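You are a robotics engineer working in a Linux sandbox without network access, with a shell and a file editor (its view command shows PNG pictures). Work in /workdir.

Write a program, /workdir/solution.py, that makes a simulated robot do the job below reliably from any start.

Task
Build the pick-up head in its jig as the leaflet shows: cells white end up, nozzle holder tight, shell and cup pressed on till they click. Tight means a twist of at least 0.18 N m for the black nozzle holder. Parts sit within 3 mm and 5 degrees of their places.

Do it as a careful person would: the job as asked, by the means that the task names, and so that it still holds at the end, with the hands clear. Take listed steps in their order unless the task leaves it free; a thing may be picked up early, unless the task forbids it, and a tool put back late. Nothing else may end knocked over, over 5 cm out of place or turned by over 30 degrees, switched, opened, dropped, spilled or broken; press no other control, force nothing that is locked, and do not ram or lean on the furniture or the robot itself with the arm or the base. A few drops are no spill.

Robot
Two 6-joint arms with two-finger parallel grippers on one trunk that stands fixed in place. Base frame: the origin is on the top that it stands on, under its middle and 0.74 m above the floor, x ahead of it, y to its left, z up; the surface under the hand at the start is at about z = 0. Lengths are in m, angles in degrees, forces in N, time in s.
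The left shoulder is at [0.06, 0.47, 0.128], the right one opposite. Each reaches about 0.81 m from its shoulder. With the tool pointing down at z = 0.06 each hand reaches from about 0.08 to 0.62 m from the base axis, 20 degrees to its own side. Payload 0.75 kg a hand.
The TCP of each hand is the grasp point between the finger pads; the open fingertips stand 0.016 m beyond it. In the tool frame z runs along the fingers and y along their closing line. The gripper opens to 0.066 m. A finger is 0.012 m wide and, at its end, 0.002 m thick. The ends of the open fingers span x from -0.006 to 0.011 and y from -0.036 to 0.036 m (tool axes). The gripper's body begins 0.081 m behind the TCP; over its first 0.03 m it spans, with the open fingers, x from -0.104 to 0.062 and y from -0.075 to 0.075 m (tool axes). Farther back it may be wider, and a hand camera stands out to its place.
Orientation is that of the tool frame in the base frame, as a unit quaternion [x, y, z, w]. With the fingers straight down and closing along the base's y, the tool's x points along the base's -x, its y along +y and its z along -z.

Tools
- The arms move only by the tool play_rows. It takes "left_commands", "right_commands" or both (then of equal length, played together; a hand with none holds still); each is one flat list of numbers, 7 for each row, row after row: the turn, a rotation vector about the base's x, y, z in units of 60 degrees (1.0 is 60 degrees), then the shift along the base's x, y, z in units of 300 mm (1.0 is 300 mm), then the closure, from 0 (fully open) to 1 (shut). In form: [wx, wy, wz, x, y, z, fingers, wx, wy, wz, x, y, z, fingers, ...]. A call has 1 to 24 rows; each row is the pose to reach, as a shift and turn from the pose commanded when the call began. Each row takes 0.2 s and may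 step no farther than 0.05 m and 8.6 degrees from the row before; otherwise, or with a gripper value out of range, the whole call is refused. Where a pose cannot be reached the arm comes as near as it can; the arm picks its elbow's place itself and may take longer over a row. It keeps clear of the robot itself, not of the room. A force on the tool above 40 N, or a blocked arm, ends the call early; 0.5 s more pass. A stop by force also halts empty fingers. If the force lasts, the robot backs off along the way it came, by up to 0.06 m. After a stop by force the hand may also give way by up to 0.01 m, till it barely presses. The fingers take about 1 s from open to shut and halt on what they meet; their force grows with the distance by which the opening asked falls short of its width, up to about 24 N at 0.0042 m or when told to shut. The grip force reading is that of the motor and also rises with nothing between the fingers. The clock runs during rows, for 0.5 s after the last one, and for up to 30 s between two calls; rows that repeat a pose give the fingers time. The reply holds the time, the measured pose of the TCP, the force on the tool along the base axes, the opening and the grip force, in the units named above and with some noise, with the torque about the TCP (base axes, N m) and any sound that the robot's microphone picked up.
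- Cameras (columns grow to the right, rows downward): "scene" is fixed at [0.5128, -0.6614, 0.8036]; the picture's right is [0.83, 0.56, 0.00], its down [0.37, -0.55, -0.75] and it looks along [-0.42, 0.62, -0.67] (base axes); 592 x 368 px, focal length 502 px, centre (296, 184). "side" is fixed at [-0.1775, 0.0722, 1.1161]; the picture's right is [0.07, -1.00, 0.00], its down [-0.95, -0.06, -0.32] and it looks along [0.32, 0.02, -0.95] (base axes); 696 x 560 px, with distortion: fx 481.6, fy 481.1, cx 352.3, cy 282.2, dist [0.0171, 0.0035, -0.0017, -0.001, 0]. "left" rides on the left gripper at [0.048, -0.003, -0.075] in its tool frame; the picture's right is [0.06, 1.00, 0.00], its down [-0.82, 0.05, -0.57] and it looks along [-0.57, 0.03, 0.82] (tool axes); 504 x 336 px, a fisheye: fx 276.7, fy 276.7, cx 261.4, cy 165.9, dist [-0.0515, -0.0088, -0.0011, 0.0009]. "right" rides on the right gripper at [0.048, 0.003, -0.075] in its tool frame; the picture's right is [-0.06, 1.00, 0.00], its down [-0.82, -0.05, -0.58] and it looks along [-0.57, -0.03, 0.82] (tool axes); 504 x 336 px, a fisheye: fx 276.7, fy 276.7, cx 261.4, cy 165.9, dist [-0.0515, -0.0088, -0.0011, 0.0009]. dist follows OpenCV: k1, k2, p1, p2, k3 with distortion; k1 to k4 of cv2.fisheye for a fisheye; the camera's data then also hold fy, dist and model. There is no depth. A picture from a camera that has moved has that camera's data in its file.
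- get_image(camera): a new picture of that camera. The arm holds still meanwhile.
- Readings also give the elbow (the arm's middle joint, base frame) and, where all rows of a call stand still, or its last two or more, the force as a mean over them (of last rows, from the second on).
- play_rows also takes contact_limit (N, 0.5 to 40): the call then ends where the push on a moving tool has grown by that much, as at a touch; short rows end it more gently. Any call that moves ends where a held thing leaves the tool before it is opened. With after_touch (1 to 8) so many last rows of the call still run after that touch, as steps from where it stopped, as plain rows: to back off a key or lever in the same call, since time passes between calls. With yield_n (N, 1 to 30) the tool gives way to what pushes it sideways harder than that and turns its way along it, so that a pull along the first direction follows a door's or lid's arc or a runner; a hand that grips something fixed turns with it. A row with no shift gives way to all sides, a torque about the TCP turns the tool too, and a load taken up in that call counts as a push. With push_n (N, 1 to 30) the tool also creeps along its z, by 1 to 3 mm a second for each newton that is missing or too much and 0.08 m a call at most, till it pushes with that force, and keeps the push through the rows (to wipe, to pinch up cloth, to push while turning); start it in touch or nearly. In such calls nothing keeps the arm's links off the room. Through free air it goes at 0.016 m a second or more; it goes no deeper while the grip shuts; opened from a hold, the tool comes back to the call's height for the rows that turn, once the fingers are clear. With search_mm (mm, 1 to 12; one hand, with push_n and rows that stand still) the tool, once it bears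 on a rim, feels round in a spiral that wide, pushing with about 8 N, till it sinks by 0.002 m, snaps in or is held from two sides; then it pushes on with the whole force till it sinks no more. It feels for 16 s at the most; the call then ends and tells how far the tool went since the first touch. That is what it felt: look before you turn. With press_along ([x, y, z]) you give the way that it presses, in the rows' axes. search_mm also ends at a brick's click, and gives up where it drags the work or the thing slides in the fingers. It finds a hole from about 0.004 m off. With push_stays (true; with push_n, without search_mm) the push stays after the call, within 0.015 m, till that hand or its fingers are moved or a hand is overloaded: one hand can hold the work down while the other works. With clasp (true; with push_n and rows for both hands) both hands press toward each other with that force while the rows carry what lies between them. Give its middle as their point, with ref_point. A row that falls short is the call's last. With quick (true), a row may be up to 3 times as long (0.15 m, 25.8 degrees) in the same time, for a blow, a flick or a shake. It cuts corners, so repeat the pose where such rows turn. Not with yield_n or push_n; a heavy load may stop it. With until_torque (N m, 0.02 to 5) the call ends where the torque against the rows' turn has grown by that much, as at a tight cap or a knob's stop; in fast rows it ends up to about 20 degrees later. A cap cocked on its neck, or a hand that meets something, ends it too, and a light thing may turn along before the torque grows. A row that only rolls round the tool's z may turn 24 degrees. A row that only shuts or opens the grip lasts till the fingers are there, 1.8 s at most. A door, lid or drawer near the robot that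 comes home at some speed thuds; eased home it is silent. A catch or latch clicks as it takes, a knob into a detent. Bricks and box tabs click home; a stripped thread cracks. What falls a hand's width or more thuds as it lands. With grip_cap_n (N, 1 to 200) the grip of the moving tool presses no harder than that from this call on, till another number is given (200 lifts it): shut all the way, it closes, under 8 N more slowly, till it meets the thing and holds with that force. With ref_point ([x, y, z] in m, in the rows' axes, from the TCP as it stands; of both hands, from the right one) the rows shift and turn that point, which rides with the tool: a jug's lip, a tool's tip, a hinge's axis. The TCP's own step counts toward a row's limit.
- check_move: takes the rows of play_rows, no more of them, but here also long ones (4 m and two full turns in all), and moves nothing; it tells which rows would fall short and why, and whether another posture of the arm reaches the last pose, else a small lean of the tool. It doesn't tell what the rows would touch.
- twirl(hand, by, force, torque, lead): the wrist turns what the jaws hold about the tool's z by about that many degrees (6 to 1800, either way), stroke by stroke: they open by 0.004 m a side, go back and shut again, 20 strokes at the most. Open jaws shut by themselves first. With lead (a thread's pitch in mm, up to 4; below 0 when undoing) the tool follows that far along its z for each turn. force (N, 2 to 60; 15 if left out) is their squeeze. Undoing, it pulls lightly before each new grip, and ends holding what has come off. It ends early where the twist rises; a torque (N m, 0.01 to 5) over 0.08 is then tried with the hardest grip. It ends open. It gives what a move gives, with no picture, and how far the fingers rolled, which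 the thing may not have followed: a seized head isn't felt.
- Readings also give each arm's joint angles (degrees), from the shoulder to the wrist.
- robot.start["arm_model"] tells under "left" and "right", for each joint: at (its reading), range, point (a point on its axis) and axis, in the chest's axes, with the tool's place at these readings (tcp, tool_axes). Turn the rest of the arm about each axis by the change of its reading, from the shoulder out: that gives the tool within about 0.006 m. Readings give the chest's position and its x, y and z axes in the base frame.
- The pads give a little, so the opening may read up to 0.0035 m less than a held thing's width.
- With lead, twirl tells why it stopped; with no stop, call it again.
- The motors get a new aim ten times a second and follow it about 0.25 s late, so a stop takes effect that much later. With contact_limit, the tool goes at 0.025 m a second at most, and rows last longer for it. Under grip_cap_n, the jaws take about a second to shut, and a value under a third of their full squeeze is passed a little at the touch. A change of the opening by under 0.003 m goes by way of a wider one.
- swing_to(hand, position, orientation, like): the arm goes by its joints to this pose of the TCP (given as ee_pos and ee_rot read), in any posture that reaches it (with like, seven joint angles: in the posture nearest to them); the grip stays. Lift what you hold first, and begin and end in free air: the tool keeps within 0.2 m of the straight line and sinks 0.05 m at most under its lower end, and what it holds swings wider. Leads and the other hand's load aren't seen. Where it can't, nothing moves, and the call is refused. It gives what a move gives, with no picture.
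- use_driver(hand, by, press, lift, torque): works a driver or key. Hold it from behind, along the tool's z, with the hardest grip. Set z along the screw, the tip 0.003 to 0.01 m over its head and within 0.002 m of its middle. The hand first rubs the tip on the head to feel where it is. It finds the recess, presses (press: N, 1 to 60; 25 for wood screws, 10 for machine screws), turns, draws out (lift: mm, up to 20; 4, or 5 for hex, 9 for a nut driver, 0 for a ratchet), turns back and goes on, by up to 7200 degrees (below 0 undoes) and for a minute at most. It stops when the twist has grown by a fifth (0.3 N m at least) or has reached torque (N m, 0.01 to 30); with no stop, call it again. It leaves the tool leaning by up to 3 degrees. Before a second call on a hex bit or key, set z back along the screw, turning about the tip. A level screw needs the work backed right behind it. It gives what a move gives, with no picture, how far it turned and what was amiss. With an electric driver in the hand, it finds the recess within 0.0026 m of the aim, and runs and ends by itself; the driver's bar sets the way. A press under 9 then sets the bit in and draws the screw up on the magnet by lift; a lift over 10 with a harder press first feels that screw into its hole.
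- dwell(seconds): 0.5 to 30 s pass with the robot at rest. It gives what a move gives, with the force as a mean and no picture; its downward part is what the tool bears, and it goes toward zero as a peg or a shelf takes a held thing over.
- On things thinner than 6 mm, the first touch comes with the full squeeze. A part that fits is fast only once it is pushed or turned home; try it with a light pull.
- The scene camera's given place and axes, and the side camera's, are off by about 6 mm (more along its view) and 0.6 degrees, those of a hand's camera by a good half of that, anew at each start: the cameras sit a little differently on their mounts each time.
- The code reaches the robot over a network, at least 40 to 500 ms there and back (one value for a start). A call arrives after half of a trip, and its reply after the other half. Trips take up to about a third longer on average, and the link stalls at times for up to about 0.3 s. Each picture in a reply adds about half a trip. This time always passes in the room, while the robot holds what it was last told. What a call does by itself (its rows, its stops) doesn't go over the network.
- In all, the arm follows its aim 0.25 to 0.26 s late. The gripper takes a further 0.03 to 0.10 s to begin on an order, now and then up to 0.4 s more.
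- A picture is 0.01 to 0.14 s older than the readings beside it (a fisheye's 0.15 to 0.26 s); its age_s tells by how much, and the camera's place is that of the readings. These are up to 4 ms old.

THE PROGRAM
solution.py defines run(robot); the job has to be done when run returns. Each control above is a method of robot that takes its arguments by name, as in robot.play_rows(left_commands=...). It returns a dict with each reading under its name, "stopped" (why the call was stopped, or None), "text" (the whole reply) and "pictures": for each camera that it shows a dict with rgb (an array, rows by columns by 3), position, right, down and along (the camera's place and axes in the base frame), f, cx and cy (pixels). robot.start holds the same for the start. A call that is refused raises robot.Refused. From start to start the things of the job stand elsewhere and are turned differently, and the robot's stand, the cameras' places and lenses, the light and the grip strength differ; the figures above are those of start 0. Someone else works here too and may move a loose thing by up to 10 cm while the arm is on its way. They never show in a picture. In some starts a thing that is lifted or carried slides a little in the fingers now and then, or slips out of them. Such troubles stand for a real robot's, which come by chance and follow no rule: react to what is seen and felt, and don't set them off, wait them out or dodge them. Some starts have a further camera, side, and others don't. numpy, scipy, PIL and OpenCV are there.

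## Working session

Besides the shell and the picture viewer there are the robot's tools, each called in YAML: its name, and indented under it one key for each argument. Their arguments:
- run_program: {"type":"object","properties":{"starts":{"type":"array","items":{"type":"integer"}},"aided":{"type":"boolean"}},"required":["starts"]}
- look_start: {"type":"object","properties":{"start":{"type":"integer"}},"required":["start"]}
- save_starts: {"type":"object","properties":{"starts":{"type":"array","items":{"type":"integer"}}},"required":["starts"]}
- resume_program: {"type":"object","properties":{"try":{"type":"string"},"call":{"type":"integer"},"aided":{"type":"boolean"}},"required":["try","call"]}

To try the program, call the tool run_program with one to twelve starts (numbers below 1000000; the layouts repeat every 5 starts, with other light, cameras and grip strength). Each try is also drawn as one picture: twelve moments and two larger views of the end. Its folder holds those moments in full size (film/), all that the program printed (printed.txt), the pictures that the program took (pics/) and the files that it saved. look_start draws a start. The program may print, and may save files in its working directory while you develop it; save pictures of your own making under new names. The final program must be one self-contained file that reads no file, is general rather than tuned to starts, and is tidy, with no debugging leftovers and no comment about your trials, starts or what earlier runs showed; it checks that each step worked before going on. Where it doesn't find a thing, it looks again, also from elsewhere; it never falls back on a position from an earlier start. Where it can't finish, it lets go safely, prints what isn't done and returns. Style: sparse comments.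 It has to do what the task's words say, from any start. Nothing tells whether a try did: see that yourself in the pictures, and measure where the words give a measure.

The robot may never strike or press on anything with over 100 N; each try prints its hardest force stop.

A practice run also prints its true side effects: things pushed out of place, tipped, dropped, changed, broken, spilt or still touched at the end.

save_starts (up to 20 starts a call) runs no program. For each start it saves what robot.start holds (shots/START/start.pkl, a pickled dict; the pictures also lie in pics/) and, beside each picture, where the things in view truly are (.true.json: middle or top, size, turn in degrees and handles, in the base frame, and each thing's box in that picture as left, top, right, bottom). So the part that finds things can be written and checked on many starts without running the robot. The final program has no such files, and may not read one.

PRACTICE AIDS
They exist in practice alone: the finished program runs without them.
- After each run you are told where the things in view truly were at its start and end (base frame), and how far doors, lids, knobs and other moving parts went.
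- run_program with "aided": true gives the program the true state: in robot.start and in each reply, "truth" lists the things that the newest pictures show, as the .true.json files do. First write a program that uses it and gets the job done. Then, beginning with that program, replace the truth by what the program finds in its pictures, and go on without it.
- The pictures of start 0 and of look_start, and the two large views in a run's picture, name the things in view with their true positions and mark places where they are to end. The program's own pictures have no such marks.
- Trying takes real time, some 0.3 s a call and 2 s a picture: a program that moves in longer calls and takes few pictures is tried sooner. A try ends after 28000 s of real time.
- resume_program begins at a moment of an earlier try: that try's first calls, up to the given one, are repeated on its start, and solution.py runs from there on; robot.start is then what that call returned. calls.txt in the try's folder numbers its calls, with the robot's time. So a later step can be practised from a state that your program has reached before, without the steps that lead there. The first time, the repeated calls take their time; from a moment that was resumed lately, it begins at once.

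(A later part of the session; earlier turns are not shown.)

```bash
cd /workdir && cat src/h_job.py
```

```text
# Width between the pads, opening to come with, TCP height on the part and its axis ahead of the TCP, how far off that it may be
# held, height of the hold when it lies, lift to clear, and the opening and the height at which the fingertips can push it down.
Grip = namedtuple("Grip", "width opening height ahead play waist lift straddle top")
GRIPS = {"cell": Grip(0.014, 0.03, 0.043, 0.0025, 0.004, 0.036, 0.032, 0.002, 0.0492),
         "pump": Grip(0.0155, 0.031, 0.046, 0.002, 0.003, 0.035, 0.032, 0.008, 0.046),
         "shell": Grip(0.046, 0.064, 0.046, 0.0025, 0.012, 0.04, 0.045, 0.032, 0.0561),
         "filter": Grip(0.014, 0.03, 0.029, 0.004, 0.002, 0.017, 0.025, 0.002, 0.024),
         "seal ring": Grip(0.0045, 0.066, 0.0025, 0.005, 0, 0.0025, 0.025, 0.027, 0.005),
         "nozzle holder": Grip(0.032, 0.054, 0.024, 0.0, 0.004, 0.015, 0.05, 0.022, 0.022),
         "cup": Grip(0.0147, 0.034, 0.019, 0.004, 0.002, 0.008, 0.025, 0.011, 0.018)}
# The body that takes a part, the part's place in it, how far it goes in from the mouth, and how far the hand goes with it.
Seat = namedtuple("Seat", "base place depth lead_in")
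RING_WALL = 0.0152
THREAD = 0.0055
TIGHT = 0.235
RELAY = 7.0
PECKS = np.array([[0, 0], [0, 0], [0, 0], [0.8, 0], [-0.8, 0], [0, 0.8], [0, -0.8], [0, 0],
                  [1.1, 1.1], [-1.1, -1.1], [1.1, -1.1], [-1.1, 1.1], [2, 0], [-2, 0], [0, 2], [0, -2]]) * MM


def seat_in(base, x, y, z, depth, lead_in):
    return Seat(base, frame(np.array([x, y, z]) * MM), depth * MM, lead_in * MM)


def holds_on(part):
    """Poses of the hand in a part's own axes, each with its cost."""
    grip, ring = GRIPS[part.kind], part.kind == "seal ring"
    if part.pose[2, 2] < 0.7 and not ring:
        for lean in np.radians([-55, 50, -48, -65, -90, -130]):
            depth = min(TIP, (grip.width / 2 - 0.002 - 0.005 * abs(np.cos(lean))) / abs(np.sin(lean)))
            yield 0.0, frame(UP * grip.waist, rot([0, lean, 0]) @ DOWN) @ frame([-0.0047, 0, depth - TIP])
        return
    ways = [(lean, 0) for lean in (6, 12, 20, 28, 36)] + [(lean, grip.play) for lean in (28, 36, 44)]
    for lean, aside in [(0, 0)] + [(s * lean * DEG, s * aside) for lean, aside in ways for s in (1, -1)]:
        # The ring would squash, so the fingertips pinch it by its wall, which they hold well only when nearly upright.
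        point = np.array([grip.ahead, 0, 0]) + ring * np.array([0, RING_WALL, TIP + 0.003 * abs(np.tan(lean))])
        cost = (lean / ((4.5 if ring else 22) * DEG)) ** 2 + 0.3 * (lean != 0) + 0.5 * (aside != 0)
        yield cost, frame([aside, 0, grip.height], rot([0, lean, 0]) @ DOWN) @ frame(-point)


class Job(Bench):
    def __init__(self, robot):
        super().__init__(robot)
        plate, shell = self.plate, self.shell
        seats = [seat_in(plate, 9.6, 9.5, 6, 13.2, 8), seat_in(plate, 9.6, -9.5, 6, 13.2, 8), seat_in(plate, -9.4, 0, 6.2, 13, 7),
                 seat_in(plate, 0, 0, 12.2, 7, 6), seat_in(shell, 0, 0, 56, 14, 8), seat_in(shell, 0, 0, 56.1, 14, 3),
                 seat_in(shell, 0, 0, 61, 9, 5), seat_in(self.holder, 0, 0, 44.2, 6.8, 6)]
        self.seats, self.to_do = dict(zip(self.parts, seats)), list(self.parts)
        self.seats[plate] = seat_in(self.jig, 0, 0, 8, 0, 0)

    def home(self, part):
        return self.seats[part].base.pose @ self.seats[part].place

    def entry(self, part):
        """A part's pose in its seat when the hand lets it go."""
        return raised(self.home(part), self.seats[part].depth - self.seats[part].lead_in)

    def awkwardness(self, arm, pose, lift, opening, part, haste=0.05):
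        """The cost of having the hand at a pose and lift above it; infinite where the arm cannot."""
        low = arm.joints_for(pose)
        high = None if low is None else arm.joints_for(raised(pose, lift), low)
        if high is None or any(elbow_out(q) > 0 or leave(arm, q, opening) < arm.caution for q in (low, high)):
            return np.inf
        near = [b for b in self.others(part) if part is not self.ring or b not in (self.rest, self.shell, self.filter)]
        strain = (low[5] / (130 * DEG)) ** 4 + (low[3] / (60 * DEG)) ** 2 + max(0, 1.2 - high[2] / (40 * DEG)) * 3
        crowding = max(self.room.crowding(arm, low, opening, near), self.room.crowding(arm, high, opening))
        return 3 * crowding + 0.3 * strain + 4 * pose[2, 1] ** 2 + haste * abs(low[5] - arm.q[5])

    def best_turn(self, arm, part, held, goal):
        """The cost and the best turn about the vertical for a part, held so, at a goal."""
        grip = GRIPS[part.kind]
        return min((self.awkwardness(arm, goal @ standing(0, 0, turn) @ inv(held), grip.lift, grip.width + 0.008, part)
                    + 3 * (part is self.shell and turn != 0), turn) for turn in part.turns())

    def plan_grasp(self, arm, part):
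        """The cost of taking a part to its seat, or to the other arm, and the hand's pose for it in the part's own axes."""
        grip, best = GRIPS[part.kind], (np.inf, None)
        for cost, hold in holds_on(part):
            onward = None
            for turn in part.turns() if cost < best[0] else []:
                T = standing(0, 0, turn) @ hold
                total = cost + self.awkwardness(arm, part.pose @ T, grip.lift, grip.opening, part)
                if part is self.ring:
                    # A ring that leans on something is free at its low side.
                    total += 4 * (part.pose[2, :2] @ unit(T[:2, 3]) + np.hypot(*part.pose[2, :2]))
                if total < best[0]:
                    if onward is None or part.kind not in ROUND:
                        onward = min(self.best_turn(arm, part, inv(T), self.entry(part))[0], RELAY)
                    best = min(best, (total + onward, T), key=lambda c: c[0])
        return best

    def take_hold(self, arm, part):
        """Enters a part as held: the pads have centred it and set it parallel to themselves."""
        held = inv(arm.pose) @ part.pose
        pivot = apply(held, UP * np.clip(apply(inv(held), [0.004, 0, 0.008])[2], 0, part.height))
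        if part.kind in ROUND:
            axis = held[:3, 2]
            turn = np.cross(axis, unit(axis * [1, 0, 1]))
        else:
            face = held[:3, abs(held[1, :2]).argmax()]
            turn = np.cross(face * np.sign(face[1]), [0, 1, 0])
        aside = RING_WALL * (part is self.ring) - pivot[1]
        self.map.put(part, frame([0, aside, 0]) @ swung(held, pivot, turn), np.zeros(6), holder=arm)
        self.map.loosen(part, 0.6 if part is self.ring else 1.0, 0.25)
        arm.load, part.taken, part.fallen = part, True, False
        for group in self.groups:
            for body in [b for b, _ in group if not b.taken] if part in dict(group) else []:
                self.map.loosen(body, 1.5, 0.1)

    def holds(self, arm):
        return abs(arm.opening - GRIPS[arm.load.kind].width) < min(0.004, 0.6 * GRIPS[arm.load.kind].width)

    def check_load(self, arm):
        """Looks at what the hand holds, which may have slid or gone."""
        part = arm.load
        if not self.holds(arm):
            raise Trouble(f"the {part.kind} is not between the fingers")
        self.map.loosen(part, 0.15, 0.03)
        self.look(arm)

    def fetch(self, part):
        """Takes a part up with the arm that suits it best, and gives that arm."""
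        grip = GRIPS[part.kind]
        for _ in range(6):
            if part.place is None:
                self.seek(part)
            if part is self.shell:
                self.square_up(part)
            cost, hold, arm = min((self.plan_grasp(arm, part) + (arm,) for arm in self.arms), key=lambda p: p[0])
            if cost == np.inf:
                raise Trouble(f"the {part.kind} is out of reach")
            say('pick', part.kind, arm.name, round(cost, 2), 'lean', np.arccos(-hold[2, 2]) / DEG, 'yaw', heading(part.pose @ hold) / DEG + 180)
            self.engage(arm)
            arm.closure = 1 - grip.opening / FULL_OPENING
            planned = part.pose
            self.travel(arm, raised(part.pose @ hold, grip.lift + 0.01), stay_up=True)
            view = self.look(arm)
            if (view.match.get(part) or 0) < 0.45:
                self.map.forget(part)
                self.spot(view, part)
                continue
            if np.linalg.norm(gap(part.pose, planned)[:3]) > 0.012:
                continue
            self.travel(arm, raised(part.pose @ hold, grip.lift))
            if not self.sees(arm, part) or self.awkwardness(arm, part.pose @ hold, grip.lift, grip.opening, part) > 1.5 * cost + 2:
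                continue
            if part is self.ring:
                self.widen_gap(arm, hold)
            arm.sink(raised(part.pose @ hold, 0.01), 1.5 * MM)
            if not self.sees(arm, part):
                continue
            arm.sink(raised(part.pose @ hold, 0.004), 0.8 * MM)
            arm.sink(part.pose @ hold, 0.8 * MM)
            arm.grip(0)
            self.take_hold(arm, part)
            say(' held', arm.opening, arm.reply[arm.name + '_grip_force'], part.place[:3, 3] / MM, part.place[:2, 2] / DEG)
            arm.glide(raised(arm.pose, grip.lift), 0.004)
            self.check_load(arm)
            return arm
        raise Trouble(f"the {part.kind} could not be picked up")

    def widen_gap(self, arm, hold):
        """Pushes the ring against the pin of its rest, so that a finger fits in at the other side."""
        ring = self.ring
        if ring.pose[2, 3] > 0.009 and ring.pose[2, 2] > 0.99:
            arm.sink(ring.pose @ hold @ frame([0, 0.0045, 0.003]), 2 * MM)
            arm.grip(0.043)
            ring.place = frame(-0.007 * arm.pose[:3, 1]) @ ring.place
            self.map.loosen(ring, 2, 0.1)
            arm.glide(raised(arm.pose, 0.035), 0.008)
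            self.look(arm)
        arm.closure = 1 - 0.012 / FULL_OPENING
        arm.glide(raised(ring.pose @ hold, 0.022), 0.008)
        self.look(arm)

    def square_up(self, part):
        """Counts a square part's turn from the side that is nearest to its seat's."""
        turn = heading(inv(self.home(part)) @ part.pose)
        part.place = part.pose = part.pose @ standing(0, 0, wrap(turn, np.pi / 2) - turn)

    def carry(self, arm, part, goal):
        """Brings a held part to a little above a goal, looking at both on the way down."""
        height = self.headroom(arm, goal() @ inv(part.place))
        self.travel(arm, raised(goal() @ inv(part.place), 0.01), stay_up=True)
        self.check_load(arm)
        for level in np.linspace(height, 0.022, int(height / 0.04) + 2)[1:]:
            arm.glide(raised(goal() @ inv(part.place), level), 0.008)
            self.check_load(arm)

    def lower(self, arm, part, goal, depth):
        """Lowers a held part on a goal and that far beyond, or till it meets something. Gives how far beyond it got."""
        arm.sink(raised(goal() @ inv(part.place), 0.012), 1.5 * MM)
        self.check_load(arm)
        arm.sink(raised(goal() @ inv(part.place), 0.004), 0.9 * MM)
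        free = arm.force[2]
        for _ in range(30):
            miss = gap(arm.pose @ part.place, goal())[:3]
            say('  step', miss / MM, arm.force, tail(arm.reply))
            if miss[2] < -depth or arm.force[2] > free + 3:
                break
            arm.shove(np.r_[-0.5 * miss[:2] * (miss[2] > -0.002), -0.0013, 0, 0, 0])
        return -miss[2]

    def set_down(self, arm):
        """Puts what a hand holds on a free spot of the table: upright, or else with its top toward the shoulder."""
        part, plans = arm.load, []
        spots = [np.array([x, y, 0]) for x in (0.15, 0.12, 0.09, 0.03, -0.02) for y in np.arange(-0.27, 0.28, 0.03)]
        spots.sort(key=lambda spot: np.linalg.norm(spot - [0.14, 0, 0]))
        for spot in spots:
            room = min(b.distance(spot + UP * 0.005) for b in self.others(part)) - part.radius
            if len(plans) < 16 and room > 0.022 and np.linalg.norm(spot) > 0.08:
                back = arm.shoulder - spot
                for toll, yaw, stance in zip((0, RELAY), (heading(self.home(part)), np.arctan2(back[1], back[0])), part.stances()):
                    goal = standing(*spot[:2], yaw) @ stance
                    cost, turn = self.best_turn(arm, part, part.place, goal)
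                    plans.append((cost + toll + 0.05 / room + 0.1 * len(plans), goal @ standing(0, 0, turn)))
        cost, goal = min(plans, key=lambda p: p[0], default=(np.inf, None))
        if cost == np.inf:
            raise Trouble(f"there is no room to set the {part.kind} down")
        say('set down', part.kind, cost, goal[:3, 3] / MM, goal[2, 2])
        self.carry(arm, part, lambda: goal)
        self.lower(arm, part, lambda: goal, 0.005)
        level = np.array([1, 1, 0, 0, 0, 1])
        pose = nudged(goal, gap(arm.pose @ part.place, goal) * level)
        self.let_go(arm)
        self.map.put(part, pose, spread(2, 0.1, 0.1, 2), self.map.hand_rows(arm, arm.q, pose[:3, 3]) * level[:, None])
        self.back_off(arm, GRIPS[part.kind].lift)

    def insert(self, arm, part, turn):
        """Feels a held part into the mouth of its seat; where it meets the rim, lifts it and tries again."""
        seat = self.seats[part]

        def mouth(aside=(0, 0)):
            return frame([*aside, seat.depth]) @ self.home(part) @ standing(0, 0, turn)

        self.carry(arm, part, mouth)
        arm.heard = []
        for aside in PECKS:
            depth = self.lower(arm, part, lambda: mouth(aside), seat.lead_in)
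            if part is self.shell and abs(depth) < 0.004 and not arm.clicked:
                arm.feel(0.003, 12)
                depth = -gap(arm.pose @ part.place, mouth())[2]
            if depth > min(0.5 * seat.lead_in, 0.004) or arm.clicked or part in (self.ring, self.holder, self.cup):
                return
            self.map.loosen(part, 0.7, 0.1)
            arm.glide(raised(mouth() @ inv(part.place), max(0.018, 0.012 - depth)), 0.008)
        raise Trouble(f"the {part.kind} does not go in")

    def press(self, arm, point, force):
        """Presses down, harder step by step, till something clicks or the force is reached."""
        for _ in range(int(force / 2)):
            if arm.clicked or arm.force[2] > force:
                break
            arm.lean_on(point, 3)
            say('  press', gap(arm.pose, frame(point))[:3] / MM, arm.force, tail(arm.reply))

    def let_go(self, arm):
        arm.relax()
        arm.grip(arm.opening + min(0.008, arm.opening))
        arm.load = None

    def back_off(self, arm, lift):
        arm.glide(raised(arm.pose, lift), 0.006)
        arm.grip(FULL_OPENING)

    def enter_seated(self, part, pose, sigma):
        """Enters a part as being in its seat, turned as in this pose."""
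        seat, turn = self.seats[part], heading(inv(self.home(part)) @ pose)
        turn -= 0 if part.kind in ROUND else wrap(turn, np.pi / 2)
        self.map.put_on(part, seat.base, seat.place @ standing(0, 0, turn), sigma)
        part.seated, part.fallen, part.missed = True, False, 0

    def deliver(self, part):
        """Takes a part to its seat and lets it go there, or sets it down for a better hold."""
        arm = self.fetch(part)
        cost, turn = self.best_turn(arm, part, part.place, self.entry(part))
        say('insert', part.kind, round(cost, 2))
        if cost > RELAY * (1 + part.relays):
            part.relays += 1
            return self.set_down(arm)
        self.insert(arm, part, turn)
        if part in (self.shell, self.cup):
            self.press(arm, (arm.pose @ part.place)[:3, 3], 15)
        part.clicked, pose = arm.clicked, arm.pose @ part.place
        self.let_go(arm)
        self.enter_seated(part, pose, spread(0.4, 3, 0.7, 0.5))
        self.back_off(arm, GRIPS[part.kind].lift)

    def vantage(self, part, tried):
        """Brings a hand to where its camera looks at a part's place aslant, between the open fingers, from a new side."""
        spots = apply(self.home(part), np.outer(np.linspace(0.4, 1, 5), UP * part.height))
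        front = [b for b in self.others(part) if b is not self.seats[part].base]
        poses = [pointing_down(spots[-1] + UP * 0.045, yaw) @ frame([0.05, 0, 0]) for yaw in ALL_ROUND[::3]]
        plans = [(self.awkwardness(arm, pose, 0.01, FULL_OPENING, None, 0.5) + 3 * hidden((pose @ arm.mount)[:3, 3], spots, front).mean()
                  + sum(4 * max(0, 1 - abs(wrap(heading(pose) - yaw))) for yaw in tried) + 4 * self.parked(arm), arm, pose)
                 for arm in self.arms for pose in poses]
        _, arm, pose = min(plans, key=lambda p: p[0])
        tried.append(heading(pose))
        self.engage(arm)
        arm.closure = 0.0
        self.travel(arm, pose)
        return arm

    def inspect(self, part):
        """Looks how a part sits. Gives the nudge from its place, or None if it is not at its seat."""
        seat, tried = self.seats[part], []
        home = seat.place @ standing(0, 0, heading(inv(self.home(part)) @ part.pose))
        guesses = [(raised(home, h), spread(0.3, 1.0, 0.5, 0.5)) for h in np.arange(0, seat.depth + 0.002, 0.003)]
        askew = [(nudged(home, np.r_[0, 0, seat.depth, rot(UP * a)[:, 0] * 15 * DEG]), spread(2.5, 3, 6, 2)) for a in ALL_ROUND[::9]]
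        if part is self.plate:
            guesses = askew = [(home @ standing(0, 0, turn), spread(0.4, 0.1, 0.03, 0.7)) for turn in part.turns()]
        if part is self.cup:
            guesses = [(home, spread(0.3, 0.3, 4, 0.5)), (raised(home, seat.depth), spread(1, 0.7, 5, 0.5))]
        if part is self.ring:
            guesses += [(nudged(home, np.r_[0, 0, 0.0095, rot(UP * a)[:, 0] * tilt * DEG]), spread(1, 0.7, 4, 0.5))
                        for a in ALL_ROUND[::9] for tilt in (17, 31)]
            guesses += [(raised(home, seat.depth), spread(2.5, 0.5, 3, 0.5))]
        while len(tried) < 3:
            self.map.put_on(part, seat.base, home, spread(0.4, 3, 0.7, 0.5))
            arm = self.vantage(part, tried)
            self.map.forget(part)
            view = self.look(arm)
            found = self.map.choose(view, part, seat.base, guesses) or len(tried) == 3 and self.map.choose(view, part, seat.base, askew)
            cv2.imwrite(f'i{len(LOG):03d}.jpg', overlay(view, self.map.known))
            say(' result', found and gap(part.pose, seat.base.pose @ home) / U6, truth(part.kind.split()[-1]))
            if found:
                return gap(part.pose, seat.base.pose @ home)
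        part.seated = part.clicked = False
        return None

    def push_down(self, part, force):
        """Presses a part into its seat with both fingertips, one of them on its high side."""
        straddle, top = GRIPS[part.kind][-2:]
        placed = inv(self.home(part)) @ part.pose
        rim = apply(placed, [rot(UP * a)[:, 0] * (straddle / 2 + 0.002) + UP * top for a in ALL_ROUND])
        crest = rim[(rim[:, 2] - np.hypot(*rim[:, :2].T)).argmax()]
        high, side = max(crest[2] - top, 0), heading(self.home(part)) + np.arctan2(crest[1], crest[0])
        # Where the ring hangs on the neck's top, the backs of the fingers first ease it over the edge.
        overhang = np.hypot(*apply(placed, UP * top / 2)[:2]) + RING_WALL * (1 - placed[2, 2])
        if part is self.ring and high > 0.01 and overhang > 0.0019:
            straddle, top, high = 0.0165, self.seats[part].depth, max(high + top - self.seats[part].depth, 0)
        plans = []
        for arm in self.arms:
            for turn in np.radians([90, -90, 70, -70, 110, -110, 45, -45, 135, -135]):
                pose = pointing_down(apply(self.home(part), UP * top), side + turn) @ frame([-0.004, 0, -TIP])
                cost = self.awkwardness(arm, pose, 0.04, straddle, part)
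                plans.append((cost + 2 * np.cos(turn) ** 2 + 2 * self.parked(arm), arm, inv(self.home(part)) @ pose))
        cost, arm, hold = min(plans, key=lambda p: p[0])
        say('push', part.kind, cost, arm.name, side / DEG, 'overhang', overhang, high)
        self.engage(arm)
        arm.closure, arm.heard = 1 - straddle / FULL_OPENING, []
        self.travel(arm, raised(self.home(part) @ hold, high + 0.025))
        self.look(arm)
        arm.sink(raised(self.home(part) @ hold, high + 0.005), 0.7 * MM)
        free = arm.force[2]
        for _ in range(20):
            miss = gap(arm.pose, self.home(part) @ hold)[:3]
            say('  step', miss / MM, arm.force, tail(arm.reply))
            if miss[2] < 0.0015 * (part is self.ring) or arm.force[2] > free + 5 or arm.clicked:
                break
            arm.shove(np.r_[-0.5 * miss[:2], -0.0015, 0, 0, 0])
        if part is not self.ring:
            self.press(arm, apply(self.home(part), UP * top), force)
        arm.relax()
        arm.grip(straddle + 0.0035)
        part.clicked = part.clicked or arm.clicked
        self.back_off(arm, 0.02 + part.height - top + high + 0.02 * (part is self.ring))

    def settle(self, part):
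        """Sees to it that a part that was let go sits in its place. False if it is not there."""
        # The cup can click on askew, so it always gets one more push after its click.
        level = part is not self.cup
        for force in (15, 18, 24, 30, 30, None):
            off = self.inspect(part)
            if off is None:
                return False
            if np.hypot(*off[3:5]) > 11 * DEG and part is not self.ring and not part.clicked:
                part.seated, part.fallen = False, True
                return False
            fast = part.clicked or part not in (self.shell, self.cup) or force is None
            if off[2] < 0.0025 + THREAD * (part is self.holder) and np.hypot(*off[3:5]) < 4 * DEG and fast and (level or force is None):
                return True
            if force:
                self.push_down(part, force)
                level = level or fast
        raise Trouble(f"the {part.kind} does not go home")

    def plan_strokes(self):
        """The arm, the hand's first pose in the holder's axes and the length of the strokes that turn it."""
        holder, plans = self.holder, []
        holds = [pointing_down(UP * 0.0225, -yaw) for yaw in ALL_ROUND[::3]]
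        for arm in self.arms:
            costs = np.tile([self.awkwardness(arm, holder.pose @ hold, 0.035, 0.046, holder, 0) for hold in holds], 2)
            for span in (4, 8, 12):
                plans += [(costs[k:k + span + 2].max() - 0.04 * span + 0.1 * self.parked(arm), arm, hold, span * 15 * DEG)
                          for k, hold in enumerate(holds)]
        cost, arm, hold, stroke = min(plans, key=lambda p: p[0])
        say('strokes', cost, arm.name, stroke / DEG)
        if cost == np.inf:
            raise Trouble("the nozzle holder is out of reach")
        return arm, hold, stroke

    def centre_on(self, arm, part, hold):
        """Brings the open fingers down round a part."""
        for height, tolerance in ((0.012, 1.5 * MM), (0, 0.7 * MM)):
            if not self.sees(arm, part):
                raise Trouble(f"the {part.kind} is not where it was")
            arm.sink(raised(part.pose @ hold, height), tolerance)
        arm.relax()

    def screw_down(self):
        """Runs the holder down its thread in slow strokes and tightens it."""
        holder = self.holder
        arm, hold, stroke = self.plan_strokes()
        self.engage(arm)
        arm.closure, arm.heard = 1 - 0.046 / FULL_OPENING, []
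        self.travel(arm, raised(holder.pose @ hold, 0.035))
        arm.roll(3 * DEG)
        idle = arm.twist(10)
        self.centre_on(arm, holder, hold)
        first = arm.q[5]
        for _ in range(int(5 * 2 * np.pi / stroke) + 4):
            tight = self.stroke(arm, first - stroke, idle)
            arm.grip(0.046)
            if tight:
                return self.back_off(arm, 0.045)
            arm.roll(arm.q[5] - first)
            self.map.loosen(holder, 0.1, 0.5)
            self.look(arm)
            miss = gap(arm.pose, holder.pose @ hold)
            if np.hypot(*miss[:2]) > 1.3 * MM or abs(miss[2]) > 3 * MM:
                arm.glide(raised(holder.pose @ hold, 0.03), 0.008)
                self.centre_on(arm, holder, hold)
        raise Trouble("the nozzle holder does not come tight")

    def stroke(self, arm, end, idle):
        """Turns the holder with a light grip till the wrist is at this angle. True if it has come tight."""
        arm.grip(0, 12)
        if abs(arm.opening - GRIPS[self.holder.kind].width) > 0.002:
            return False
        for turn in np.diff(np.linspace(end, arm.q[5], int((arm.q[5] - end) / (50 * DEG)) + 2)):
            free = arm.roll(turn, 2.7 * DEG, until_torque=0.09)
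            say(' roll', arm.q[5] / DEG, gap(arm.pose, self.holder.pose)[:3] / MM, arm.force, arm.reply[arm.name + '_wrist_torque'][2], arm.opening, tail(arm.reply))
            if not free or arm.twist(3) - idle > 0.085:
                return self.tighten(arm, idle)
        return False

    def tighten(self, arm, idle):
        """Turns on in small steps till the twist is well over what is asked, pressing so that the shell stays on."""
        arm.grip(0)
        arm.lean_on(arm.pose[:3, 3], 9)
        for step in range(20):
            arm.roll(1.3 * DEG)
            twist = arm.twist(4) - idle
            if twist > TIGHT:
                twist = (twist + arm.twist(4) - idle) / 2
            say('  tighten', arm.q[5] / DEG, '%.3f' % twist, gap(arm.pose, self.holder.pose)[:3] / MM, arm.force, arm.heard)
            if twist > TIGHT or twist < 0.05 and step > 3:
                break
        if arm.heard[-1:] == ["pop"]:
            self.press(arm, arm.pose[:3, 3], 20)
        arm.relax()
        return twist > TIGHT

    def fasten(self):
        """Screws the holder on and sees that it is down on the ring."""
        checkpoint(self, 'screw')
        self.screw_down()
        off = self.inspect(self.holder)
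        if off is None or off[2] > 0.003:
            raise Trouble("the nozzle holder is not down on the ring")

    def recover(self):
        """Gets the hands empty and clear after something went wrong."""
        for arm in self.arms:
            arm.dwell()
            part = arm.load
            if part and not self.holds(arm):
                arm.load, pose = None, arm.pose @ part.place
                self.map.forget(part)
                if np.hypot(*gap(pose, self.home(part))[:2]) < 0.015:
                    self.enter_seated(part, pose, spread(0.4, 3, 0.7, 0.5))
            if arm.load:
                self.set_down(arm)
            elif not self.parked(arm):
                self.let_go(arm)
                self.back_off(arm, max(self.headroom(arm, arm.pose), 0.005))

    def mount(self, part):
        """Brings a part to its place and makes sure of it, whatever goes wrong on the way."""
        shaken = False
        for _ in range(10):
            try:
                if shaken:
                    self.recover()
                    shaken = False
                if not part.seated:
                    self.deliver(part)
                if part.seated and self.settle(part):
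                    if part is self.holder:
                        self.fasten()
                    return self.enter_seated(part, part.pose, spread(0.15, 0.2, 0.1, 0.3))
            except Trouble as trouble:
                print(f"Fitting the {part.kind}: {trouble}.")
                say('TROUBLE', trouble, 'call', len(LOG))
                shaken = True
        raise Trouble(f"the {part.kind} could not be fitted")

    def build(self):
        if self.plate.place is None or self.inspect(self.plate) is None:
            self.seek(self.plate)
            if self.inspect(self.plate) is None:
                raise Trouble("the end plate is not in the jig")
        self.plate.seated = True
        covers = {self.shell: self.parts[:3], self.holder: [self.filter, self.ring]}
        while self.to_do:
            checkpoint(self, str(8 - len(self.to_do)))
            for earlier in covers.get(self.to_do[0], []):
                if earlier.missed > 1:
                    self.mount(earlier)
            self.mount(self.to_do[0])
            self.to_do.pop(0)

    def withdraw(self):
        """Leaves the hands empty and clear, whatever state the job is in."""
        with suppress(Trouble):
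            if self.to_do:
                self.recover()
        for arm in self.arms:
            with suppress(Trouble):
                if arm.load:
                    for _ in range(100):
                        if arm.force[2] < 6:
                            arm.shove(np.r_[0, 0, -0.003, 0, 0, 0])
                    self.let_go(arm)
                    self.back_off(arm, 0.05)
                if not self.parked(arm):
                    self.park(arm)


def run(robot):
    job = Job(robot)
    try:
        job.survey()
        job.build()
        print("The pick-up head is built.")
    except Trouble as trouble:
        print(f"Gave up: {trouble}. Not fitted: {', '.join(part.kind for part in job.to_do)}.")
    finally:
        job.withdraw()
```

```bash
cd /workdir && cat src/a_geom.py src/b_shapes.py src/c_view.py
```

```text
"""Builds the pick-up head: cells, pump, shell, filter, seal ring, nozzle holder and cup.

The parts are tracked as solid models in the hand cameras. Every picture refines a map of the
parts and a model of how far each hand truly is from its readings.
"""
import re
from collections import namedtuple
from contextlib import suppress

import cv2
import numpy as np
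from scipy.spatial.transform import Rotation

MM = 0.001
DEG = np.pi / 180
UP = np.array([0.0, 0.0, 1.0])


def skew(v):
    return np.array([[0, -v[2], v[1]], [v[2], 0, -v[0]], [-v[1], v[0], 0]])


def rot(w):
    angle = np.linalg.norm(w)
    if angle < 1e-12:
        return np.eye(3)
    k = skew(np.asarray(w) / angle)
    return np.eye(3) + np.sin(angle) * k + (1 - np.cos(angle)) * k @ k


def rotvec(R):
    return Rotation.from_matrix(R).as_rotvec()


def unit(v):
    return v / (np.linalg.norm(v, axis=-1, keepdims=True) + 1e-12)


def wrap(angle, period=2 * np.pi):
    return (angle + period / 2) % period - period / 2


def frame(p=(0, 0, 0), R=np.eye(3)):
    T = np.eye(4)
    T[:3, :3], T[:3, 3] = R, p
    return T


def inv(T):
    return frame(-T[:3, :3].T @ T[:3, 3], T[:3, :3].T)


def apply(T, X):
    return np.asarray(X) @ T[:3, :3].T + T[:3, 3]


def nudged(T, d):
    """T shifted by d[:3] and turned about its own origin by d[3:], in the outer axes."""
    return frame(T[:3, 3] + d[:3], rot(d[3:]) @ T[:3, :3])


def gap(A, B):
    """The nudge that takes B to A."""
    return np.r_[A[:3, 3] - B[:3, 3], rotvec(A[:3, :3] @ B[:3, :3].T)]


def lever(r):
    """Maps a nudge to the nudge that it gives a point r away."""
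    M = np.eye(6)
    M[:3, 3:] = -skew(r)
    return M


def standing(x, y, yaw=0.0, z=0.0):
    return frame([x, y, z], rot(UP * yaw))


def heading(T):
    return np.arctan2(T[1, 0], T[0, 0])


# Colours under the light that gives the table its colour here.
COLOURS = dict(table=(168, 138, 112), steel=(112, 109, 105), grey=(122, 119, 116), blue=(40, 60, 96),
               hole=(14, 13, 13), white=(178, 171, 165), purple=(78, 38, 118), black=(36, 34, 31),
               yellow=(172, 147, 52), green=(45, 115, 60), red=(140, 47, 30), brass=(150, 108, 28),
               mirror=(70, 70, 75), bore=(50, 46, 42), shade=(140, 125, 110), violet=(62, 48, 72))
MATERIALS = list(COLOURS)


def tone(rgb):
    """Log brightness and two log colour ratios."""
    v = np.log(np.asarray(rgb, np.float32) + 10)
    return np.stack([v.mean(-1), v[..., 0] - v[..., 1], v[..., 2] - v[..., 1]], -1)


PLAIN_TABLE = tone((165, 138, 115))
TABLE, WHITE, BLACK, MIRROR, SHADE = (MATERIALS.index(m) for m in ("table", "white", "black", "mirror", "shade"))
TONES = tone(list(COLOURS.values()))
SPREADS = np.c_[np.full(len(TONES), 0.4), np.repeat(0.06 + 0.17 * np.hypot(*TONES[:, 1:].T)[:, None], 2, 1)]
SPREADS[[MATERIALS.index(m) for m in ("steel", "bore", "violet")], 0] = 0.6
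SPREADS[[MATERIALS.index(m) for m in ("hole", "black", "bore")], 1:] = 0.12
SPREADS[TABLE] = 0.5, 0.075, 0.075
SPREADS[MIRROR] = 1.5, 1, 1
SPREADS[SHADE] = 0.6, 0.15, 0.15


class Solid:
    """An upright prism or cone with a rounded rectangle for its section; sizes are given in mm."""

    def __init__(self, material, z0, z1, r, r_top=None, half=(0, 0), at=(0, 0), bore=0, sunk=False):
        self.material = MATERIALS.index(material)
        self.z0, self.z1, self.r = z0 * MM, z1 * MM, r * MM
        self.slope = 0.0 if r_top is None else (r_top - r) / (z1 - z0)
        self.half, self.at = np.array(half) * MM, np.array(at) * MM
        self.bore, self.flat = bore * MM, z1 - z0 < 0.3
        self.rims = (self.z1,) if self.flat or sunk else (self.z1, self.z0)
        a = np.linspace(0, 2 * np.pi, 24 if r else 4, endpoint=False)
        n = np.c_[np.cos(a), np.sin(a)]
        self.normals = np.vstack([np.c_[n, np.full(len(n), -self.slope)], UP, -UP])
        self.limits = np.r_[n @ self.at + abs(n) @ self.half + self.r - self.slope * self.z0, self.z1, -self.z0]
        self.middle = np.r_[self.at, (self.z0 + self.z1) / 2]
        self.reach = np.hypot(np.hypot(*self.half) + max(self.r, self.radius(self.z1)), (self.z1 - self.z0) / 2)

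    def radius(self, z):
        return self.r + self.slope * (z - self.z0)

    def distance(self, X):
        side = np.linalg.norm((abs(X[..., :2] - self.at) - self.half).clip(0), axis=-1) - self.radius(X[..., 2].clip(self.z0, self.z1))
        end = np.maximum(self.z0 - X[..., 2], X[..., 2] - self.z1)
        return np.hypot(side.clip(0), end.clip(0)) + np.maximum(side, end).clip(None, 0)

    def cast(self, eye, rays):
        """Distance along each ray to this solid, and whether it meets an end face."""
        depth, on_end = np.full(len(rays), np.inf), np.zeros(len(rays), bool)
        to = self.middle - eye
        near = np.flatnonzero(to @ to - (rays @ to) ** 2 < self.reach ** 2 * 1.05)
        if len(near):
            rate = rays[near] @ self.normals.T
            t = (self.limits - self.normals @ eye) / np.where(abs(rate) < 1e-9, 1e-9, rate)
            enter, leave = np.where(rate < -1e-9, t, -np.inf), np.where(rate < -1e-9, np.inf, t).min(1)
            first = enter.max(1)
            inside = [np.hypot(*(eye + rays[near] * t[:, None])[:, :2].T) < self.bore for t in (first, leave.clip(-9, 9))]
            depth[near] = np.where((first < leave) & (first > 0) & ~(inside[0] & inside[1]), first, np.inf)
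            on_end[near] = enter.argmax(1) >= len(self.normals) - 2
        return depth, on_end

    def edges(self, eye, step):
        """Points and tangents along the rims and along the outline seen from the eye."""
        signs = np.array([[1, 1], [-1, 1], [-1, -1], [1, -1]])
        spine, normal = [], []
        arcs = int(self.radius(self.middle[2]) * np.pi / 2 / step + 0.7)
        for k in range(4):
            a, b = signs[k - 1] * self.half, signs[k] * self.half
            count = int(np.linalg.norm(b - a) / step)
            spine += [a + (b - a) * ((np.arange(count) + 0.5) / max(count, 1))[:, None], np.tile(b, (arcs, 1))]
            normal += [np.full(count, k), k + (np.arange(arcs) + 0.5) / max(arcs, 1)]
        spine, a = np.vstack(spine) + self.at, np.concatenate(normal) * np.pi / 2
        n = np.c_[np.cos(a), np.sin(a)]
        rims = [(self.radius(z), z) for z in self.rims] + [(self.bore, z) for z in self.rims if self.bore]
        points = [np.c_[spine + n * r, np.full(len(n), z)] for r, z in rims]
        tangents = [np.c_[-n[:, 1], n[:, 0], 0 * a]] * len(rims)
        count = int((self.z1 - self.z0) / step)
        if count:
            a = (np.arange(180) + 0.5) * 2 * DEG
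            n = np.c_[np.cos(a), np.sin(a)]
            spine = self.at + np.sign(n) * self.half
            facing = ((eye[:2] - spine) * n).sum(1) > self.radius(eye[2])
            z = self.z0 + (self.z1 - self.z0) * (np.arange(count) + 0.5) / count
            for i in np.flatnonzero(facing != np.roll(facing, 1)):
                points.append(np.c_[spine[i] + n[i] * self.radius(z)[:, None], z])
                tangents.append(np.tile(unit(np.r_[n[i] * self.slope, 1]), (count, 1)))
        return np.vstack(points), np.vstack(tangents)


SHAPES = {
    "jig": [Solid("steel", 0, 8, 0, half=(49.6, 59.6), sunk=True)]
    + [Solid("blue", 8, 16.2, 0, half=(4.85, 17.9), at=(s * 28.45, 0)) for s in (-1, 1)]
    + [Solid("blue", 8, 16.2, 0, half=(17.9, 4.85), at=(0, s * 28.45)) for s in (-1, 1)],
    "end plate": [Solid("grey", 0, 13, 4.5, half=(18.5, 18.5), sunk=True), Solid("grey", 13, 19.2, 0, half=(20.2, 20.2), sunk=True),
                  Solid("hole", 19.2, 19.25, 7.26, at=(9.6, 9.5)), Solid("hole", 19.2, 19.25, 7.26, at=(9.6, -9.5)),
                  Solid("hole", 19.2, 19.25, 8.0, at=(-9.4, 0))],
    "rack": [Solid("blue", 0, 13, 0, half=(90, 19.9))],
    "rest": [Solid("blue", 0, 4, 27), Solid("blue", 4, 12, 14), Solid("blue", 12, 16, 9)],
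    "cell": [Solid("purple", 0, 39.5, 7.1), Solid("white", 39.5, 49.2, 7.1),
             Solid("violet", 49.2, 49.25, 4.0), Solid("white", 49.25, 50.5, 2.8, sunk=True)],
    "pump": [Solid("mirror", 0, 26.6, 7.7), Solid("black", 26.6, 46, 7.7), Solid("black", 46, 52, 2.5)],
    "shell": [Solid("white", 0, 56.1, 4.5, half=(18.4, 18.4)), Solid("white", 56.1, 70, 12.3), Solid("bore", 70, 70.05, 7.2)],
    "filter": [Solid("yellow", 0, 24, 7)],
    "seal ring": [Solid("green", 0, 5, 17.8, bore=12.8)],
    "nozzle holder": [Solid("black", 0, 22, 16.2), Solid("black", 22, 44.2, 8.6, 7.2), Solid("brass", 44.2, 51, 3.3)],
    "cup": [Solid("red", 0, 9.2, 7.55), Solid("red", 9.2, 18, 7.55, 8.85)],
}
class View:
    """One picture, its lens and the pose of its camera."""

    def __init__(self, picture):
        self.rgb = picture["rgb"]
        axes = np.array([picture["right"], picture["down"], picture["along"]], float).T
        self.pose = frame(picture["position"], Rotation.from_matrix(axes).as_matrix())
        self.focal = np.array([picture["f"], picture.get("fy", picture["f"])])
        self.centre = np.array([picture["cx"], picture["cy"]])
        self.k = np.r_[picture.get("dist", []), np.zeros(5)]
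        self.fisheye = picture.get("model") == "fisheye"
        self.smooth = cv2.GaussianBlur(self.rgb.astype(np.float32), (0, 0), 0.7)
        self.clear = np.zeros(self.rgb.shape[:2], np.uint8)
        self.clear[3:-3, 3:-3] = 1
        if self.fisheye:
            rows, cols = np.indices(self.clear.shape)
            self.clear[np.hypot(cols - self.centre[0], rows - self.centre[1]) > 0.93 * self.focal[0]] = 0
        self.tones = tone(self.smooth)

    def balance(self, cast):
        """Takes the camera's colour cast and the exposure out of the tones, going by the table."""
        off = self.tones[::4, ::4][self.clear[::4, ::4] > 0] - PLAIN_TABLE
        bare = (np.hypot(*(off - cast)[:, 1:].T) < 0.05) & (abs(off - cast)[:, 0] < 0.6)
        self.tones -= (np.median(off[bare], 0) if bare.sum() > 200 else cast).astype(np.float32)

    def pixels(self, X):
        """Pixels of points given in the camera's axes."""
        k = self.k
        if self.fisheye:
            r = np.hypot(X[..., 0], X[..., 1]) + 1e-12
            t = np.minimum(np.arctan2(r, X[..., 2]), 1.4)
            s = t * t
            bent = t * (1 + s * (k[0] + s * (k[1] + s * (k[2] + s * k[3]))))
            return X[..., :2] * (bent / r)[..., None] * self.focal + self.centre
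        x, y = np.moveaxis(X[..., :2] / np.maximum(X[..., 2:], 1e-3), -1, 0)
        s = np.minimum(x * x + y * y, 2)
        g = 1 + s * (k[0] + s * (k[1] + s * k[4]))
        bent = [x * g + 2 * k[2] * x * y + k[3] * (s + 2 * x * x), y * g + k[2] * (s + 2 * y * y) + 2 * k[3] * x * y]
        return np.stack(bent, -1) * self.focal + self.centre

    def project(self, X):
        return self.pixels(apply(inv(self.pose), X))

    def rays(self, uv):
        aim = (np.asarray(uv, float) - self.centre) / self.focal
        m = aim
        for _ in range(6):
            t = np.linalg.norm(m, axis=-1, keepdims=True) + 1e-12
            X = np.concatenate([m * np.sin(t) / t, np.cos(t)] if self.fisheye else [m, np.ones_like(t)], -1)
            m = m + aim - (self.pixels(X) - self.centre) / self.focal
        return unit(X) @ self.pose[:3, :3].T

    def ground(self, uv, z):
        ray, eye = self.rays(uv), self.pose[:3, 3]
        return eye + ray * ((z - eye[2]) / np.minimum(ray[..., 2], -1e-3))[..., None]

    @staticmethod
    def sample(image, uv, mode=cv2.INTER_LINEAR):
        if not uv.size:
            return np.zeros(uv.shape[:-1] + image.shape[2:], image.dtype)
        count = uv.size // 2
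        grid = np.resize(np.clip(uv, -9, 9999).astype(np.float32), (count // 256 + 1, 256, 2))
        values = cv2.remap(image, grid, None, mode).reshape((-1,) + image.shape[2:])
        return values[:count].reshape(uv.shape[:-1] + image.shape[2:])

    def sees(self, uv):
        return self.sample(self.clear, uv, cv2.INTER_NEAREST) > 0

    def normals(self, X, tangents):
        uv = self.project(X)
        t = unit(self.project(X + 1e-4 * tangents) - uv)
        return uv, np.stack([-t[..., 1], t[..., 0]], -1)

    def slopes(self, X, normals, origin):
        """How far each point goes along its normal in the picture for a nudge about the origin."""
        uv = self.project(X)
        g = np.stack([((self.project(X + 1e-5 * e) - uv) * normals).sum(1) / 1e-5 for e in np.eye(3)], 1)
        return np.c_[g, np.cross(X - origin, g)]


def likeness(tones, material):
    return np.exp(-0.5 * (((tones - TONES[material]) / SPREADS[material]) ** 2).sum(-1) - 2.0 * (material == MIRROR))


def contrast(tones, inner, outer):
    """From 1 where the tones are those of the inner material to -1 where they are the outer one's."""
    a, b = likeness(tones, inner), likeness(tones, outer)
    return (a - b) / (a + b + 0.01)


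def boundary(first, second, inner, outer):
    """How much the tones on the two sides of an edge look like these materials. Black is darker than anything."""
    plain = (contrast(first, inner, outer) - contrast(second, inner, outer)) / 2
    sign = (inner == BLACK) * 1.0 - (outer == BLACK)
    dark = likeness(np.where(sign[..., None] > 0, first, second), BLACK) ** 0.5
    return np.where(sign, np.maximum(plain, dark * (2 * sign * (second - first)[..., 0]).clip(-1, 0.8)), plain)


class Edges:
    """The visible edges of a body, with the materials that lie on their two sides."""

    def __init__(self, view, body, others=(), spacing=3.0):
        eye = view.pose[:3, 3]
        near = apply(inv(body.pose), eye)
        found = [s.edges(near, spacing * np.linalg.norm(s.middle - near) / view.focal[0]) for s in body.solids]
        self.view = view
        self.local, self.tangents = (np.vstack(part) for part in zip(*found))
        self.source = np.concatenate([np.full(len(X), i) for i, (X, _) in enumerate(found)])
        self.inner = self.outer = self.outward = self.source
        self.keep(view.sees(view.project(self.placed(body.pose)[0])))
        X, t = self.placed(body.pose)
        uv, n = view.normals(X, t)
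        rays = view.rays(np.vstack([uv - 1.8 * n, uv + 1.8 * n, uv]))
        solids = [(b, s) for b in [body] + [b for b in others if b is not body] for s in b.solids]
        depth, hit, on_end = np.full(len(rays), np.inf), np.full(len(rays), -1), np.zeros(len(rays), bool)
        for i, (b, solid) in enumerate(solids):
            d, end = solid.cast(apply(inv(b.pose), eye), rays @ b.pose[:3, :3])
            nearer = d < depth
            depth[nearer], hit[nearer], on_end[nearer] = d[nearer], i, end[nearer]
        depth, hit, on_end = (a.reshape(3, -1) for a in (depth, hit, on_end))
        self.inner, self.outer = np.array([s.material for _, s in solids] + [0])[hit[:2]]
        own = hit[:2] == self.source
        self.outward = own[0] * 1.0 - own[1]
        ahead = np.linalg.norm(X - eye, axis=1) - depth
        crease = (self.inner == WHITE) & own.all(0) & (on_end[0] != on_end[1])
        distinct = (((TONES[self.inner] - TONES[self.outer]) / SPREADS[self.inner]) ** 2).sum(1) > 2
        distinct |= (self.inner == MIRROR) != (self.outer == MIRROR)
        # A white wall in the shade takes on the table's colour, so any line may be its edge.
        wall = np.array([s.material == WHITE and s.half.any() for _, s in solids] + [False])[hit[:2]] & ~on_end[:2]
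        shaded = wall.any(0) & np.isin([self.inner, self.outer], (WHITE, TABLE)).all(0)
        self.inner[shaded] = self.outer[shaded] = SHADE
        self.keep(own.any(0) & (ahead[2] < 2 * MM) & (own | (ahead[:2] < 4 * MM)).all(0) & (distinct | crease))

    def __len__(self):
        return len(self.local)

    def keep(self, mask):
        for name in ("local", "tangents", "source", "inner", "outer", "outward"):
            setattr(self, name, getattr(self, name)[mask])

    def placed(self, pose):
        return apply(pose, self.local), self.tangents @ pose[:3, :3].T

    def agreement(self, pose, nudges, side=2.0):
        """How well the picture shows these edges for each nudge of the body's pose."""
        view = self.view
        R = Rotation.from_rotvec(nudges[:, 3:]).as_matrix() @ pose[:3, :3]
        X = self.local @ R.transpose(0, 2, 1) + (pose[:3, 3] + nudges[:, :3])[:, None]
        uv, n = view.normals(X, self.tangents @ R.transpose(0, 2, 1))
        match = boundary(*(view.sample(view.tones, uv + s * n) for s in (-side, side)), self.inner, self.outer)
        telling = self.inner != self.outer
        seen = view.sees(uv) & telling
        return (match * seen).sum(-1) / np.maximum(seen.sum(-1), 0.7 * telling.sum() + 2)

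    def measure(self, pose, width):
        """The best matching edge in the picture within width pixels: place, normal and weight."""
        view = self.view
        uv, n = view.normals(*self.placed(pose))
        s = np.arange(-width - 2, width + 2.01, 0.5)
        line = uv[:, None] + s[:, None] * n[:, None]
        rgb, tones = view.sample(view.smooth, line), view.sample(view.tones, line)
        inner, outer = self.inner[:, None], self.outer[:, None]
        same = likeness(tones, inner) ** 0.3
        match = np.where(inner == outer, 0.6 * same[:, :-8] * same[:, 8:], boundary(tones[:, :-8], tones[:, 8:], inner, outer))
        slope = np.linalg.norm(rgb[:, 2:] - rgb[:, :-2], axis=-1)
        a, b, c = slope[:, 2:-4], slope[:, 3:-3], slope[:, 4:-2]
        s, clear = s[4:-4], view.sees(line)
        merit = match.clip(0) * b / (b + 7) * (b >= a) * (b > c) * clear[:, :-8] * clear[:, 8:]
        pick = np.arange(len(uv)), (merit * np.exp(-0.5 * (s / width) ** 2)).argmax(1)
        a, b, c = a[pick], b[pick], c[pick]
        offset = s[pick[1]] + (0.25 * (a - c) / np.minimum(a - 2 * b + c, -1e-6)).clip(-0.25, 0.25)
        return uv + offset[:, None] * n, n, np.where(merit[pick] > 0.12, merit[pick], 0)
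```

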